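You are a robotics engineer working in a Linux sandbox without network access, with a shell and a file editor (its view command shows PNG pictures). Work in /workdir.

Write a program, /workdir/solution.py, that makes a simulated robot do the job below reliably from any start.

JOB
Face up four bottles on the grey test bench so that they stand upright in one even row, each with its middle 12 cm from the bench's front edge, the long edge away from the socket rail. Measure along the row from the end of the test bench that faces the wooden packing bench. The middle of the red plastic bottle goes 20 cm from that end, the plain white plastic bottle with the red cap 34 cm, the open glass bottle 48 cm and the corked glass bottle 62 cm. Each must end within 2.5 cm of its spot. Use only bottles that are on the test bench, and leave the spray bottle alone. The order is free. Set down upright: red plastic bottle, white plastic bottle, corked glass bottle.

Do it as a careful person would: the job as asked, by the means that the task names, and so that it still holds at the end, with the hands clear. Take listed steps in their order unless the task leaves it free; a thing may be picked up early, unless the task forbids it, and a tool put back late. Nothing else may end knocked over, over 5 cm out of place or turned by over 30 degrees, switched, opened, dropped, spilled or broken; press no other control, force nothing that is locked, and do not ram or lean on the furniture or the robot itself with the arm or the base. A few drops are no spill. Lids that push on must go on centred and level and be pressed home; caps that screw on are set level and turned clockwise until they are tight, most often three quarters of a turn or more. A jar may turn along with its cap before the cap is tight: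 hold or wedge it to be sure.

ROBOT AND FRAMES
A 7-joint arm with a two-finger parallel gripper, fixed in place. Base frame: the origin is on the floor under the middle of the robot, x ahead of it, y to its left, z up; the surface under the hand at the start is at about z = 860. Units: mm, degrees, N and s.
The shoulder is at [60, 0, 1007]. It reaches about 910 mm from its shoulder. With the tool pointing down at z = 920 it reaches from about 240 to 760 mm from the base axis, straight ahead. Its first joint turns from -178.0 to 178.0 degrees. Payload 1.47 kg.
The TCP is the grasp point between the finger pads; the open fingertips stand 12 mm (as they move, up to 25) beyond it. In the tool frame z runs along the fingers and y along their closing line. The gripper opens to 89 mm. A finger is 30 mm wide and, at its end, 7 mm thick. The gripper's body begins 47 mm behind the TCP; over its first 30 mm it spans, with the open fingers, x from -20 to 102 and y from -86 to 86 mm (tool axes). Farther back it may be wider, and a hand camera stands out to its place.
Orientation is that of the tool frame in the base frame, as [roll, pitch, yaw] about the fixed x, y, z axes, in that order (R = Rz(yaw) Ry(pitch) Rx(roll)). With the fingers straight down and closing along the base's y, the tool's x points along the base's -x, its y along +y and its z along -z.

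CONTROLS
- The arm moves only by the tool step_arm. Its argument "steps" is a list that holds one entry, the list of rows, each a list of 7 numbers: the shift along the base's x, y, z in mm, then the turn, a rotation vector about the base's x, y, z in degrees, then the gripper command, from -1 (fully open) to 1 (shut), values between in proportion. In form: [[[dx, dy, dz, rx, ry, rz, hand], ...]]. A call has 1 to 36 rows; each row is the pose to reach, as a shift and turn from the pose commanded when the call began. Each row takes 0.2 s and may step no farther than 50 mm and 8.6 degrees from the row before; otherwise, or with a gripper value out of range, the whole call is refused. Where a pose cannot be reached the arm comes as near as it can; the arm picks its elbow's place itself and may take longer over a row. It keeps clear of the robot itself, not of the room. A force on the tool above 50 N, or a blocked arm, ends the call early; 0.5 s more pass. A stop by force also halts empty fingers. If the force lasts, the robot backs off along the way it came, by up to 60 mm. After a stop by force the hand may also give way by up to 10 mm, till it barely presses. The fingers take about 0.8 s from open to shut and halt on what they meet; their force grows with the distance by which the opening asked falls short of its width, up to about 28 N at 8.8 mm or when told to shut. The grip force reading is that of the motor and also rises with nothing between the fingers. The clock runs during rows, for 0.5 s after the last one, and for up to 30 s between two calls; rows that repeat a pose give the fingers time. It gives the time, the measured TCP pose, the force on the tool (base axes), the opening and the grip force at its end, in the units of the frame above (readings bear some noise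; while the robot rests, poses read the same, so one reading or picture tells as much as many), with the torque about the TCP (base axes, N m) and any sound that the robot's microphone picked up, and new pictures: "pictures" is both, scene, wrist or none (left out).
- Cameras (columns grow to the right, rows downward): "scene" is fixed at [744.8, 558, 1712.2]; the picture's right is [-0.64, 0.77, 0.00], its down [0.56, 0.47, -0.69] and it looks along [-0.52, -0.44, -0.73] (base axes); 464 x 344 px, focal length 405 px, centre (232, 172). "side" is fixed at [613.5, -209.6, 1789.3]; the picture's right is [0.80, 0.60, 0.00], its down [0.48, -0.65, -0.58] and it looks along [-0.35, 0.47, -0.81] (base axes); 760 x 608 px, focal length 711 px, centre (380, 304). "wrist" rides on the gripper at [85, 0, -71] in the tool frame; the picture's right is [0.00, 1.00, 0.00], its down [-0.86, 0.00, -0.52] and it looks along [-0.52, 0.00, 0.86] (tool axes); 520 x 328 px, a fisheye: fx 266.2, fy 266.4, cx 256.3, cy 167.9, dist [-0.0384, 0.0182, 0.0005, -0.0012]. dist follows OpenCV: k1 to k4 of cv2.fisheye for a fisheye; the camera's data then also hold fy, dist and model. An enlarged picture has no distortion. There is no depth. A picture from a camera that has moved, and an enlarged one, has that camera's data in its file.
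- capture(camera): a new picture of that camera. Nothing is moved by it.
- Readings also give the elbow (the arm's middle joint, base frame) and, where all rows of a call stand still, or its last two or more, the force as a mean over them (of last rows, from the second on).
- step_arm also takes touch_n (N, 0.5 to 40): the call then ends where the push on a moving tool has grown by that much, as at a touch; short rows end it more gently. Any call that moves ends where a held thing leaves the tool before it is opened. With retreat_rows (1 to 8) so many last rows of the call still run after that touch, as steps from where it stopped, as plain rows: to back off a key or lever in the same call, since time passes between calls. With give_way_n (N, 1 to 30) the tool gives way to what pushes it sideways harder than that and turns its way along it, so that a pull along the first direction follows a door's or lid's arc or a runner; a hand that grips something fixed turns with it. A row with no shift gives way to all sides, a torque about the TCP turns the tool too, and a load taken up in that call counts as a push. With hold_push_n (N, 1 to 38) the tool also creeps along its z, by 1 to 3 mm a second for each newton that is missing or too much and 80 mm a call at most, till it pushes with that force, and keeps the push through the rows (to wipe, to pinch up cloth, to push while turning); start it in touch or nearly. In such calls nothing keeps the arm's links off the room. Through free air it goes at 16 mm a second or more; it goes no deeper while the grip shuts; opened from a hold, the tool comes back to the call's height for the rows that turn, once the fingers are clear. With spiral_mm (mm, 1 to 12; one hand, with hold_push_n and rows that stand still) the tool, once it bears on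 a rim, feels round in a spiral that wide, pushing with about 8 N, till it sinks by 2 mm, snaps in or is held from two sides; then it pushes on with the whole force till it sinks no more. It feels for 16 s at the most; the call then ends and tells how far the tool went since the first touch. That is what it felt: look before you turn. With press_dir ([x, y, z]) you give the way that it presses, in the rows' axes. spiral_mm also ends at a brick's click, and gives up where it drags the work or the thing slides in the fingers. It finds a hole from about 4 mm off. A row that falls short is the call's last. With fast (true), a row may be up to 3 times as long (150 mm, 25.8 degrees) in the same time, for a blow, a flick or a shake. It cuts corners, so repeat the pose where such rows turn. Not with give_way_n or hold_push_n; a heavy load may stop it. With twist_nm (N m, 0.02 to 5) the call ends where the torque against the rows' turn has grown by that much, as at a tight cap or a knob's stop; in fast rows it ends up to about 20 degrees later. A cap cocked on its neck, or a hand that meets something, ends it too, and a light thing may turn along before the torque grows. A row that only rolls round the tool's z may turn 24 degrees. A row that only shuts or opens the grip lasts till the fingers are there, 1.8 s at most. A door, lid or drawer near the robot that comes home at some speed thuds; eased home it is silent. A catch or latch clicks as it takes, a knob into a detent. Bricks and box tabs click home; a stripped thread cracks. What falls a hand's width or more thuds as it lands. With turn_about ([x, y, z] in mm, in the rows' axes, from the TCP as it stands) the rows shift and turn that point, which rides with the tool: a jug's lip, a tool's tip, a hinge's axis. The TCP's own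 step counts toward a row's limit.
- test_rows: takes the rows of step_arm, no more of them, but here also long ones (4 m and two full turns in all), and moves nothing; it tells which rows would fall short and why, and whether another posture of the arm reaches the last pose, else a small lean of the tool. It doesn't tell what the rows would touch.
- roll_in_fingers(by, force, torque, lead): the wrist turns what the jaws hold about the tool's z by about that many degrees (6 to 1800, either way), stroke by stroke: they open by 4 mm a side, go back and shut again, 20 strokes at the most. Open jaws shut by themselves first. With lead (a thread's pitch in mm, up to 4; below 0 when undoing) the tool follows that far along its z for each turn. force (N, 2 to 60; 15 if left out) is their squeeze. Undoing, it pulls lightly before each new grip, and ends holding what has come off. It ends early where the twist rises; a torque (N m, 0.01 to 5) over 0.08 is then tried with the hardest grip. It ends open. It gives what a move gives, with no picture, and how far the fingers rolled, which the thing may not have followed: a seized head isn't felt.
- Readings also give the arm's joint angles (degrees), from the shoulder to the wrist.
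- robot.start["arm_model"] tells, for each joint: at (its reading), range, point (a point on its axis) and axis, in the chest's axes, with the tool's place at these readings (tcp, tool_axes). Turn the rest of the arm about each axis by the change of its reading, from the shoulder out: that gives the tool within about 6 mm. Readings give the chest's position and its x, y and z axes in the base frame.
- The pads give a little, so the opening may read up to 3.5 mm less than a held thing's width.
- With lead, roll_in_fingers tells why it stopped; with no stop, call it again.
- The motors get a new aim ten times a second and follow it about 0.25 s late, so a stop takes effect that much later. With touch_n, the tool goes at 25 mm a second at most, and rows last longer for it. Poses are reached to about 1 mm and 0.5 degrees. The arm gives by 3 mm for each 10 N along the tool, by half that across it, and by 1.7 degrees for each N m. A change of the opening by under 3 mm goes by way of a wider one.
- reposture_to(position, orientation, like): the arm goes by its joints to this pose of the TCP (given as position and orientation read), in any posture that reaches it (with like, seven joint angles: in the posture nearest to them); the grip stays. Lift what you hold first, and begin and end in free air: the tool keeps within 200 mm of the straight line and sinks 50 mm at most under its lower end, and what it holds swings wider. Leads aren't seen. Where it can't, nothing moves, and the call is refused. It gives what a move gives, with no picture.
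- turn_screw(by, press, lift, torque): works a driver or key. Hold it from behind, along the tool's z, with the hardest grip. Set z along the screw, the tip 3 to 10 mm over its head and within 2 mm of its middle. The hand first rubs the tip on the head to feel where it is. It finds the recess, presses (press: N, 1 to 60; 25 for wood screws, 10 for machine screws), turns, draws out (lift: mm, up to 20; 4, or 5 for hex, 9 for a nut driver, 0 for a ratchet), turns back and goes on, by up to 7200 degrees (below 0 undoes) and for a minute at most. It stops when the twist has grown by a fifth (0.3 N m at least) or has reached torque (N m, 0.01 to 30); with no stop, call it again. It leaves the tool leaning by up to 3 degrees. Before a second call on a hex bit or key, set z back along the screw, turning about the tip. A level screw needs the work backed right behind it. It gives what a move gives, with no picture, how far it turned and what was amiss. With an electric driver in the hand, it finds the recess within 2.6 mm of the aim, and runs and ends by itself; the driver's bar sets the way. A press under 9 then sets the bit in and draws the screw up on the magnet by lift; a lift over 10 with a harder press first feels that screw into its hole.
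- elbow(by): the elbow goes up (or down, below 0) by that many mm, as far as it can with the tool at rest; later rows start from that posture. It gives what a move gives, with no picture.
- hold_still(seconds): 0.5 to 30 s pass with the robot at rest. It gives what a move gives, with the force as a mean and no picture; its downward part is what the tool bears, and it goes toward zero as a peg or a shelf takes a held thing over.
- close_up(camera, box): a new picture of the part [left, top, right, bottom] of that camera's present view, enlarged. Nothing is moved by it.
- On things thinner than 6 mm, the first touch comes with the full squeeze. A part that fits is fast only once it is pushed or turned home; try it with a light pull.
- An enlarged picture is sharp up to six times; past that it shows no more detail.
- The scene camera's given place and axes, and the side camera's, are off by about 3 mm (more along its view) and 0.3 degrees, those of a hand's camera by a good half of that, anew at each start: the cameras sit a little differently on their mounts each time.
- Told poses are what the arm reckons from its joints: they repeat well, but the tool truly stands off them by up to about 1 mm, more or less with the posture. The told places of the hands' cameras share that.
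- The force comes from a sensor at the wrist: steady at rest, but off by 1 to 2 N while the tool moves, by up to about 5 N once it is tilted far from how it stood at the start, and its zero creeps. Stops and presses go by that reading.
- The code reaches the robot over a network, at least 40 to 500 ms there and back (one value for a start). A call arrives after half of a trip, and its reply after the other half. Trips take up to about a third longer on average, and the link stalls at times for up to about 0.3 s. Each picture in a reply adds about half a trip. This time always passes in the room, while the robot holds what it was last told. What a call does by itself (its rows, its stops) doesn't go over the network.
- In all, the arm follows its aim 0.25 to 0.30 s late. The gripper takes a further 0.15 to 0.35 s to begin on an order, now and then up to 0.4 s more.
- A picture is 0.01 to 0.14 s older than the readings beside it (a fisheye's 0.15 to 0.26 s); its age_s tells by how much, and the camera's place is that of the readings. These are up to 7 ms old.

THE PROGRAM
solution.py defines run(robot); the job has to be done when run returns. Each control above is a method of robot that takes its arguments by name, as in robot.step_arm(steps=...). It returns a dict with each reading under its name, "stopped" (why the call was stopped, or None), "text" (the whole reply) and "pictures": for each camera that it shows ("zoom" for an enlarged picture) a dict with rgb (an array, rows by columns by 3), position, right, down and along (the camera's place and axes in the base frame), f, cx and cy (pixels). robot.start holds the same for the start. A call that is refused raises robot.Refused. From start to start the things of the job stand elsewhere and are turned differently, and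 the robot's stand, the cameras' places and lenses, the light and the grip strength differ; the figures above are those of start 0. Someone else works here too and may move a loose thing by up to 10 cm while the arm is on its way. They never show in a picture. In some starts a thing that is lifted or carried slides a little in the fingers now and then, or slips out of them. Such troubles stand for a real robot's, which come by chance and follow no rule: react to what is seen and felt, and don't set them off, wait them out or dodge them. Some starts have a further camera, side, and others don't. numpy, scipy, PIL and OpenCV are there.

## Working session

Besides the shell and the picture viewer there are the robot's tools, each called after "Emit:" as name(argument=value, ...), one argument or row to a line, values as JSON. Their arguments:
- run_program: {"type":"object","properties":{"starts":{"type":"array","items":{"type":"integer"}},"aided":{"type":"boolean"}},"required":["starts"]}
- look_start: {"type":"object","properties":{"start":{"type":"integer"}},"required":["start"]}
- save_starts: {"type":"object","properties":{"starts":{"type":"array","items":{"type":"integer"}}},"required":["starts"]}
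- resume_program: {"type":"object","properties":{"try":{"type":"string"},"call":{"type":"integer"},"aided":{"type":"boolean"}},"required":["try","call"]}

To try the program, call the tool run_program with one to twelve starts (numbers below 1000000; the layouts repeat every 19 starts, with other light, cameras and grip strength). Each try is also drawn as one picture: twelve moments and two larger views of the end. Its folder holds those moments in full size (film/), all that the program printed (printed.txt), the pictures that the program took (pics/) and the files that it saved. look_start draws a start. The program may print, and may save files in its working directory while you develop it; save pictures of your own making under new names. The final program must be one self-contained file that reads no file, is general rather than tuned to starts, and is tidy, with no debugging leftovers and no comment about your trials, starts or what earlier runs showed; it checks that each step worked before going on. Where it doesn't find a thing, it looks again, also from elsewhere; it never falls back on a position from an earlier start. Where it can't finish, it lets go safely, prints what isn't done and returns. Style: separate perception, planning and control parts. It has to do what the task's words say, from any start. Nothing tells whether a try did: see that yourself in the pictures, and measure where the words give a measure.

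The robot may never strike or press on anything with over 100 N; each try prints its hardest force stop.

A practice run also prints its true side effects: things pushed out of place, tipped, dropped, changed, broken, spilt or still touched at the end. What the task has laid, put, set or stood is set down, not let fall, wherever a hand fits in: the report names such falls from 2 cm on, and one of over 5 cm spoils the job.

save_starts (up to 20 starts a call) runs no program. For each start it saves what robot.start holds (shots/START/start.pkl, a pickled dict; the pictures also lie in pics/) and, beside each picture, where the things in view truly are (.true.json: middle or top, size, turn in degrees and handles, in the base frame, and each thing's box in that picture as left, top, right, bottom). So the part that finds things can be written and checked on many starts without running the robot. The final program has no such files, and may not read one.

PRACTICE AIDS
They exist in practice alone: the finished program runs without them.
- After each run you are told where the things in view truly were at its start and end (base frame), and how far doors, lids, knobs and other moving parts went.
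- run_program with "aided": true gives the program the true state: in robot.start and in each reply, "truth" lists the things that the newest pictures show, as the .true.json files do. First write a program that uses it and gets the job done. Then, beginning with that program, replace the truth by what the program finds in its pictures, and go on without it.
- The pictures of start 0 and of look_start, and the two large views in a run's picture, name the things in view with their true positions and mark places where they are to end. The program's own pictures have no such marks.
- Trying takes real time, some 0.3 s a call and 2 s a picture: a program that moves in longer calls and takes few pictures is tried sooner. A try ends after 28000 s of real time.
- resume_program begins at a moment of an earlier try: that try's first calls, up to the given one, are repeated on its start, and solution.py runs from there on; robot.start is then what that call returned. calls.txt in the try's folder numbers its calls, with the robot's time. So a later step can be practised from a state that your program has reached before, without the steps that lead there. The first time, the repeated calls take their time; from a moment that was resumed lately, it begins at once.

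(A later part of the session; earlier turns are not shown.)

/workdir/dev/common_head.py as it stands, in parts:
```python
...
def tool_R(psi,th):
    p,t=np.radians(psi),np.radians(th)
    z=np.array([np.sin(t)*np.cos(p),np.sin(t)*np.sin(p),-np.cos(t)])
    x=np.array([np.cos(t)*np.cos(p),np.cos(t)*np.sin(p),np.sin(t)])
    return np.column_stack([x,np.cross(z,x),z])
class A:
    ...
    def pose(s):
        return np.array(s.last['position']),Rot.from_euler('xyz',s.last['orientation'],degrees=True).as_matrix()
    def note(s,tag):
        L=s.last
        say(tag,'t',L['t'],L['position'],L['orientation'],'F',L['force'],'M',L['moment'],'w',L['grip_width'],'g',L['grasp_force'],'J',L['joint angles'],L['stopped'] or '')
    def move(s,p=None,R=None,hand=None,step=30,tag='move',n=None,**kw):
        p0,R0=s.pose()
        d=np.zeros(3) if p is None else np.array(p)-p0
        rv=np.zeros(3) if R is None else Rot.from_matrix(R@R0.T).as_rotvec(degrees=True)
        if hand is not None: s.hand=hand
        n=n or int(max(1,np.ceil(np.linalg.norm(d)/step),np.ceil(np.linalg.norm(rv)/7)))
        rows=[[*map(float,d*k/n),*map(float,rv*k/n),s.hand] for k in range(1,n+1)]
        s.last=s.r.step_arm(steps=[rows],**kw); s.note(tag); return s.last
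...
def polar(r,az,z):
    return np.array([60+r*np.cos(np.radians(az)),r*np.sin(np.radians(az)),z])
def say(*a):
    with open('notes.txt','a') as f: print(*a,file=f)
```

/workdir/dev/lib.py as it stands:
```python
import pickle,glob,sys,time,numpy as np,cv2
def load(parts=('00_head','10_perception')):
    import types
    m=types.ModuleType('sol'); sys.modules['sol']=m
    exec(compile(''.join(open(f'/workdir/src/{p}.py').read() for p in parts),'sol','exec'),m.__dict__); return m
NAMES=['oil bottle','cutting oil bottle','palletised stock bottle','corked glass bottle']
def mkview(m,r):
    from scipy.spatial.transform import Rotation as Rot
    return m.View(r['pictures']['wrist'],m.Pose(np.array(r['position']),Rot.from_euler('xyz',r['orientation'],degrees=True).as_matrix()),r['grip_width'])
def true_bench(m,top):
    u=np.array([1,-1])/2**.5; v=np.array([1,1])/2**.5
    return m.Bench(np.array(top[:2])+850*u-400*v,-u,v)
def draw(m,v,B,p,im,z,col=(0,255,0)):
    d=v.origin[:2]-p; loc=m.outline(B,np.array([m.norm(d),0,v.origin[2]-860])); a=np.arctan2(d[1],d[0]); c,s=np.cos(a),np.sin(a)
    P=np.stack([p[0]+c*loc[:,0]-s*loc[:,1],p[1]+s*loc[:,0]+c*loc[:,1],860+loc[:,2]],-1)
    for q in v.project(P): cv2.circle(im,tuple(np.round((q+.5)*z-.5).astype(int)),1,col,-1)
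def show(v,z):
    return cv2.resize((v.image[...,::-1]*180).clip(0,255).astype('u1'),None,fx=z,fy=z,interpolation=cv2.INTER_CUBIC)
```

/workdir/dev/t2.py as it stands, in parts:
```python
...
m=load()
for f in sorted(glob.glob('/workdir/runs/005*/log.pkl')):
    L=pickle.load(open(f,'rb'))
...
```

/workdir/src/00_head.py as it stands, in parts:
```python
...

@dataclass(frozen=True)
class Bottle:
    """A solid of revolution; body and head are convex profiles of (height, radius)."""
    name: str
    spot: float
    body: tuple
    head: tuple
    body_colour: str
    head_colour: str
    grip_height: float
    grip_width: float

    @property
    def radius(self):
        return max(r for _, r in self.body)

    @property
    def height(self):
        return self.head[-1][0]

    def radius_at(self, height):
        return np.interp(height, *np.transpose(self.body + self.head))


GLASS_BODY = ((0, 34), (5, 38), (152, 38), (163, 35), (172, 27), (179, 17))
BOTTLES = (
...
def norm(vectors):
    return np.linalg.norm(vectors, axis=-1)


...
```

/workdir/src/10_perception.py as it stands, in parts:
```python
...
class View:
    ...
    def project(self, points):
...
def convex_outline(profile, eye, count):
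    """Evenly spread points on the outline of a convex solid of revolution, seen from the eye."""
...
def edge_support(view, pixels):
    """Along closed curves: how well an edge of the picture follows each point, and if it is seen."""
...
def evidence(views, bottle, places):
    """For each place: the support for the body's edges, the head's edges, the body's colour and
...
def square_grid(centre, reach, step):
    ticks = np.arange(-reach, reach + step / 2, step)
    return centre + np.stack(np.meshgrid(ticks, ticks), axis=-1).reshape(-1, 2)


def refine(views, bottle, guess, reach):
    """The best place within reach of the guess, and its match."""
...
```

View /workdir/dev/a.png

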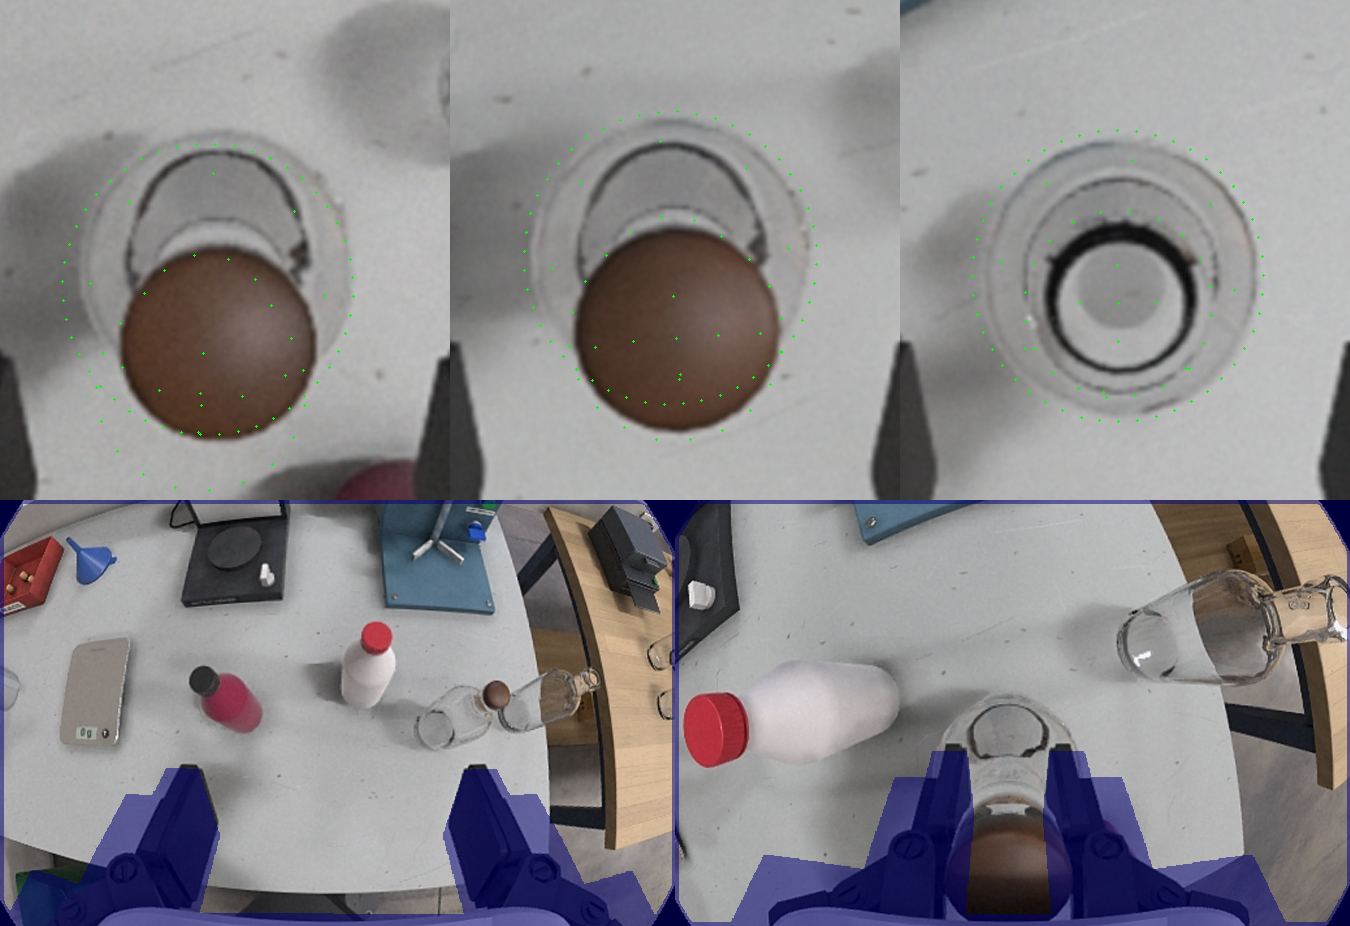

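```bash
cd /workdir/dev; cat > fitprof.py <<'E'
from lib import *
import dataclasses
m=load()
data={n:[] for n in NAMES}
for f in sorted(glob.glob('/workdir/runs/005*/log.pkl')):
    L=pickle.load(open(f,'rb'))
    for tag,r in L:
        if tag.startswith('pre') or tag=='survey':
            v=mkview(m,r)
            for t in r['truth']:
                if t['name'] in NAMES and (tag=='survey' or tag.startswith('pre ') or tag.endswith(t['name'])):
                    B=m.BOTTLES[NAMES.index(t['name'])]; c=np.array(t['centre'][:2])
                    sup,seen=m.evidence([v],B,c[None])
                    if seen[:2].min()>.9:
                        p,s=m.refine([v],B,c,6); data[t['name']].append((v,p))
print({n:len(d) for n,d in data.items()})
G=m.square_grid(np.zeros(2),2,1.)
def score(prof,count,D):
    tot=0
    for v,p in D:
        d=v.origin[:2]-p; loc=m.convex_outline(prof,np.array([m.norm(d),0,v.origin[2]-860]),count); a=np.arctan2(d[1],d[0]); c,s=np.cos(a),np.sin(a)
        q=p+G
        P=np.stack([q[:,:1]+c*loc[:,0]-s*loc[:,1],q[:,1:]+s*loc[:,0]+c*loc[:,1],860+0*q[:,:1]+loc[:,2]],-1)
        tot+=m.edge_support(v,v.project(P))[0].mean(1).max()
    return tot/len(D)
def fit(make,x,steps,count,D):
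    x=np.array(x,float); best=score(make(x),count,D); b0=best
    for sc in (1,1,.5,.5):
        for i in range(len(x)):
            for sg in (1,-1):
                while True:
                    y=x.copy(); y[i]+=sg*sc*steps[i]; s=score(make(y),count,D)
                    if s>best+1e-3: x,best=y,s
                    else: break
    print('%.3f->%.3f'%(b0,best),[tuple(np.round(p,1).tolist()) for p in make(x)])
gl=data[NAMES[2]]+data[NAMES[3]]
fit(lambda x:((0,x[0]),(x[1],x[2]),(x[3],x[2]),(x[4],x[5]),(x[6],x[7]),(179,17)),[34,5,38,148,160,34,170,27],[1,2,.5,4,3,1,3,1],48,gl)
fit(lambda x:((x[0],x[1]),(220,x[2]),(x[3],x[2]),(236,x[4])),[186,13.5,14.5,234,13.5],[4,.5,.5,1,.5],20,data[NAMES[2]])
fit(lambda x:((x[0],x[1]),(236,x[2]),(x[3],x[2]),(249,x[4])),[186,13.5,15,245,12],[4,.5,.5,1,1],20,data[NAMES[3]])
for k,d in ((0,0),(1,20)):
    fit(lambda x:((0,x[0]),(4,x[1]),(x[2],x[1]),(x[3],x[4]),(177+d,x[5])),[32,35,116+d,130+d,31.5,14],[1,.5,4,4,1,1],48,data[NAMES[k]])
    fit(lambda x:((x[0],x[1]),(x[2],x[1]),(200+d,x[3])),[182+d,17,199+d,16],[1,.5,1,.5],20,data[NAMES[k]])
E
python3 fitprof.py
```

```text
{'oil bottle': 42, 'cutting oil bottle': 52, 'palletised stock bottle': 40, 'corked glass bottle': 35}
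0.651->0.675 [(0.0, 34.0), (5.0, 36.5), (148.0, 36.5), (161.5, 34.0), (170.0, 27.0), (179, 17)]
0.597->0.693 [(206.0, 13.0), (220.0, 13.8), (232.0, 13.8), (236.0, 13.2)]
0.677->0.869 [(230.0, 12.5), (236.0, 14.8), (244.0, 14.8), (249.0, 9.0)]
0.800->0.810 [(0.0, 32.0), (4.0, 34.5), (116.0, 34.5), (130.0, 31.5), (177.0, 14.0)]
0.890->0.911 [(182.0, 15.0), (199.0, 15.0), (200.0, 16.2)]
0.590->0.604 [(0.0, 32.0), (4.0, 34.5), (136.0, 34.5), (142.0, 31.5), (197.0, 16.0)]
0.937->0.941 [(202.0, 16.5), (219.0, 16.5), (220.0, 16.0)]
```

```bash
cd /workdir; python3 - <<'E'
s=open('src/00_head.py').read()
a=s.index('GLASS_BODY ='); b=s.index('@dataclass(frozen=True)\nclass Bench')
s=s[:a]+'''GLASS_BODY = ((0, 34), (5, 37), (146, 37), (161, 34), (170, 27), (179, 17))
BOTTLES = (
    Bottle("red plastic bottle", 200, ((0, 32), (4, 34.5), (116, 34.5), (130, 31.5), (177, 14)),
           ((182, 16.5), (199, 16.5), (200, 16)), "red", "plain", 198, 33, 25),
    Bottle("white plastic bottle", 340, ((0, 32), (4, 34.5), (134, 34.5), (146, 31.5), (197, 15)),
           ((202, 16.5), (219, 16.5), (220, 16)), "plain", "red", 218, 33, 25),
    Bottle("open glass bottle", 480, GLASS_BODY,
           ((204, 13), (220, 14), (232, 14), (236, 13)), "plain", "plain", 212, 29, 25),
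    Bottle("corked glass bottle", 620, GLASS_BODY,
           ((232, 13.5), (236, 14.8), (244, 14.8), (249, 9)), "plain", "brown", 211, 29, 35),
)


'''+s[b:]
s=s.replace("    grip_width: float\n","    grip_width: float\n    least_lean: float\n")
open('src/00_head.py','w').write(s)
E
cat dev/common_head.py > solution.py; cat >> solution.py <<'E'
def az(p): return np.degrees(np.arctan2(p[1],p[0]-60))
def run(robot):
    a=A(robot)
    T={t['name']:t for t in robot.start['truth']}
    p,R=a.pose()
    a.move([p[0],p[1],1270])
    j7=a.last['joint angles'][6]
    d=(az(p)-180-j7+180)%360-180+j7
    a.move(R=tool_R(180+d/2,0))
    a.move(R=tool_R(180+d,0))
    a.move(polar(380,45,1310),tool_R(45,42))
    p0,R0=a.pose()
    def row(P,R): return [*map(float,P-p0),*map(float,Rot.from_matrix(R@R0.T).as_rotvec(degrees=True)),-1]
    r=robot.test_rows(steps=[[row(polar(400,45,1100),tool_R(45,35)),row(polar(900,45,1100),tool_R(45,35))]]); say({k:v for k,v in r.items() if k!='truth'})
    r=robot.test_rows(steps=[[row(polar(400,45,1100),tool_R(45,35))]]); say({k:v for k,v in r.items() if k!='truth'})
    for azi in (15,50,85):
      for th in (25,35,45,55):
        rs=list(range(400,199,-20))
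        r=robot.test_rows(steps=[[row(polar(x,azi,1060),tool_R(azi,th)) for x in rs]]); say('in',azi,th,r['text'][:130].replace('\n',' '))
    for th in (25,35,45,55):
        rs=list(range(600,901,20))
        r=robot.test_rows(steps=[[row(polar(x,15,1090),tool_R(15,th)) for x in rs]]); say('out',th,r['text'][:130].replace('\n',' '))
    B=np.array(T['corked glass bottle']['centre']); B[2]=860+259
    R=tool_R(az(B),10)
    a.move(B+[0,0,80],R,hand=-.4)
    a.move(B,R,touch_n=4)
    a.move(hand=1,n=1)
    for k in range(3):
        a.move(B+[0,0,5*k+5],R,n=3,pictures='wrist'); say([(t['name'],t['centre']) for t in a.last['truth'] if 'cork' in t['name']])
    a.last=robot.hold_still(seconds=5); a.note('hold')
    a.move(n=1,pictures='wrist'); say([(t['name'],t['centre']) for t in a.last['truth'] if 'cork' in t['name']])
    a.move(B,R,n=5)
    a.move(hand=-.4,n=1)
    a.move(B+[0,0,80],R)
E
```

```text
(no output)
```

Emit:
run_program(
  starts=[0],
  aided=true,
)

```text
start 0: the program ran to its end; ended at 36 s after 33 calls; force stops 0; side effects: none; picture: runs/006_start0/film.png
truly, at the start (base frame, mm): oil bottle middle [222.0, 513.0, 960.0], turned -142.0 degrees; cutting oil bottle middle [397.0, 376.0, 970.0], turned 131.0 degrees; palletised stock bottle middle [628.0, 112.0, 978.0], turned 121.0 degrees; corked glass bottle middle [503.0, 203.0, 978.0], turned -101.0 degrees; cork stopper middle [503.0, 203.0, 1093.0], turned -101.0 degrees
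truly, at the end (base frame, mm): oil bottle middle [222.0, 513.0, 960.0], turned -142.0 degrees; test bench top [141.0, 707.0, 860.0], turned -45.0 degrees; cutting oil bottle middle [397.0, 376.0, 970.0], turned 131.0 degrees; palletised stock bottle middle [628.0, 112.0, 978.0], turned 121.0 degrees; corked glass bottle middle [504.0, 204.0, 978.0], turned -102.0 degrees; cork stopper middle [504.0, 204.0, 1093.0], turned -102.0 degrees; sealing head middle [746.0, 391.0, 1197.0], slid to 0.5 (shut 0.0, open 47.0); tester supply switch middle [830.0, 371.0, 940.0], turned to 90.0 degrees (shut 0.0, open 90.0)
truly, parts that move: sealing head slides from 0 (shut) to 47 (open) mm: 0.5 at the start, 0.5 to 0.5 on the way, 0.5 at the end; light box switch turns from 0 (shut) to 90 (open) degrees: 0 at the start, 0 to 0 on the way, 0 at the end; tester supply switch turns from 0 (shut) to 90 (open) degrees: 90 at the start, 90 to 90 on the way, 90 at the end
```

```bash
cd /workdir; cat runs/006*/notes.txt | sed 's/M \[[^]]*\]//' | cut -c1-420
```

```text
move t 1.2 [317.9, -39.4, 1270.4] [-179.8, 0.0, -180.0] F [0.1, -0.2, 0.3]  w 88.9 g 0.1 J [-89.4, -42.2, 32.0, 87.0, 26.5, 127.3, 132.2] 
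move t 4.5 [317.9, -40.4, 1270.2] [179.9, 0.0, -94.4] F [-0.1, -0.2, -0.2]  w 88.9 g 0.1 J [-60.6, -32.6, 25.2, 88.7, 15.4, 120.5, 63.5] 
move t 7.8 [318.1, -39.9, 1269.8] [179.8, 0.1, -8.7] F [0.1, -0.1, 0.3]  w 88.9 g 0.0 J [-34.5, -28.1, 13.8, 89.5, 7.0, 117.7, -10.2] 
move t 10.6 [328.8, 269.3, 1309.7] [-180.0, -41.9, 45.2] F [-0.1, 0.0, -0.9]  w 88.9 g 0.0 J [-11.4, -47.7, 23.3, 109.4, 40.2, 78.4, -29.8] 
{'stopped': None, 'text': 'would fall short: row 2 (row 2: the arm is stretched; short by 97.0 mm and 0.0 degrees; no clear posture reaches the last pose from here)', 'would fall short': 'row 2 (row 2: the arm is stretched; short by 97.0 mm and 0.0 degrees; no clear posture reaches the last pose from here)', 'pictures': {}}
{'stopped': None, 'text': 'every row is in reach', 'every row is in reach': '', 'pictures': {}}
in 15 25 every row is in reach
in 15 35 every row is in reach
in 15 45 every row is in reach
in 15 55 would fall short: row 10, 11 (row 10: joint 2, 4 at its end (1 is at the shoulder); short by 18.0 mm and 0.0 degrees; another post
in 50 25 every row is in reach
in 50 35 every row is in reach
in 50 45 every row is in reach
in 50 55 would fall short: row 10, 11 (row 10: joint 2, 4 at its end (1 is at the shoulder); short by 19.0 mm and 0.0 degrees; another post
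in 85 25 every row is in reach
in 85 35 every row is in reach
in 85 45 every row is in reach
in 85 55 would fall short: row 10, 11 (row 10: joint 2, 4 at its end (1 is at the shoulder); short by 18.0 mm and 0.0 degrees; another post
out 25 would fall short: row 10, 11, 12, 13, 14, 15, 16 (row 10: the arm is stretched; short by 18.0 mm and 0.0 degrees; no clear posture
out 35 would fall short: row 12, 13, 14, 15, 16 (row 12: the arm is stretched; short by 12.0 mm and 0.0 degrees; no clear posture reaches
out 45 would fall short: row 14, 15, 16 (row 14: the arm is stretched; short by 15.0 mm and 0.0 degrees; no clear posture reaches the las
out 55 would fall short: row 15, 16 (row 15: the arm is stretched; short by 6.0 mm and 0.0 degrees; no clear posture reaches the last pos
move t 15.4 [503.2, 202.6, 1199.3] [-179.9, -10.5, 24.5] F [-0.1, 0.2, -0.3]  w 62.0 g 0.1 J [-29.0, -3.9, 50.7, 84.1, 3.6, 87.9, -2.4] 
move t 19.3 [502.3, 203.0, 1119.1] [-180.0, -9.8, 24.5] F [0.0, -0.1, -0.1]  w 62.0 g 0.1 J [-31.8, -10.0, 51.0, 101.2, 8.9, 75.5, -6.6] 
move t 20.8 [502.4, 202.9, 1119.2] [-180.0, -9.9, 24.5] F [-0.1, 0.3, 0.0]  w 29.6 g 28.0 J [-31.8, -10.1, 51.0, 101.2, 9.0, 75.4, -6.6] 
move t 22.0 [503.3, 203.1, 1122.1] [-180.0, -9.8, 24.5] F [-0.2, 0.0, -3.9]  w 29.6 g 27.6 J [-31.8, -9.6, 51.1, 100.4, 8.6, 76.0, -6.3] 
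[('corked glass bottle', [503.0, 203.0, 981.0]), ('cork stopper', [504.0, 203.0, 1096.0])]
move t 23.4 [503.1, 202.5, 1130.6] [-180.0, -9.9, 24.5] F [0.2, 0.0, -4.1]  w 29.6 g 28.4 J [-31.7, -9.4, 51.0, 98.9, 8.3, 77.3, -6.2] 
[('corked glass bottle', [503.0, 203.0, 989.0]), ('cork stopper', [504.0, 203.0, 1104.0])]
move t 24.7 [502.4, 203.6, 1134.3] [180.0, -9.8, 25.0] F [-0.2, -0.5, -3.7]  w 29.6 g 27.6 J [-31.6, -9.1, 51.0, 98.1, 8.2, 78.0, -6.4] 
[('corked glass bottle', [503.0, 204.0, 993.0]), ('cork stopper', [503.0, 204.0, 1108.0])]
hold t 30.4 [502.6, 203.4, 1134.1] [180.0, -9.8, 25.0] F [0.0, -0.1, -3.8]  w 29.6 g 27.8 J [-31.6, -9.1, 51.0, 98.1, 8.1, 77.9, -6.4] 
move t 31.2 [502.6, 203.4, 1134.1] [180.0, -9.8, 25.0] F [0.1, 0.1, -3.7]  w 29.6 g 27.9 J [-31.6, -9.1, 51.0, 98.1, 8.1, 77.9, -6.4] 
[('corked glass bottle', [503.0, 203.0, 993.0]), ('cork stopper', [503.0, 203.0, 1108.0])]
move t 33.0 [503.0, 202.9, 1119.2] [180.0, -10.2, 24.5] F [0.3, 0.4, -3.2]  w 29.6 g 28.2 J [-31.3, -10.4, 50.3, 101.6, 9.3, 75.0, -6.9] 
move t 34.4 [503.3, 203.1, 1118.8] [-180.0, -10.3, 24.5] F [-0.1, 0.0, 0.1]  w 62.4 g 0.3 J [-31.3, -10.3, 50.4, 101.6, 9.2, 74.9, -6.8] 
move t 35.7 [503.0, 202.9, 1198.8] [-180.0, -10.3, 24.5] F [0.1, 0.3, -0.2]  w 62.4 g 0.0 J [-30.4, -3.8, 52.1, 83.9, 3.5, 88.1, -2.4] 
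```

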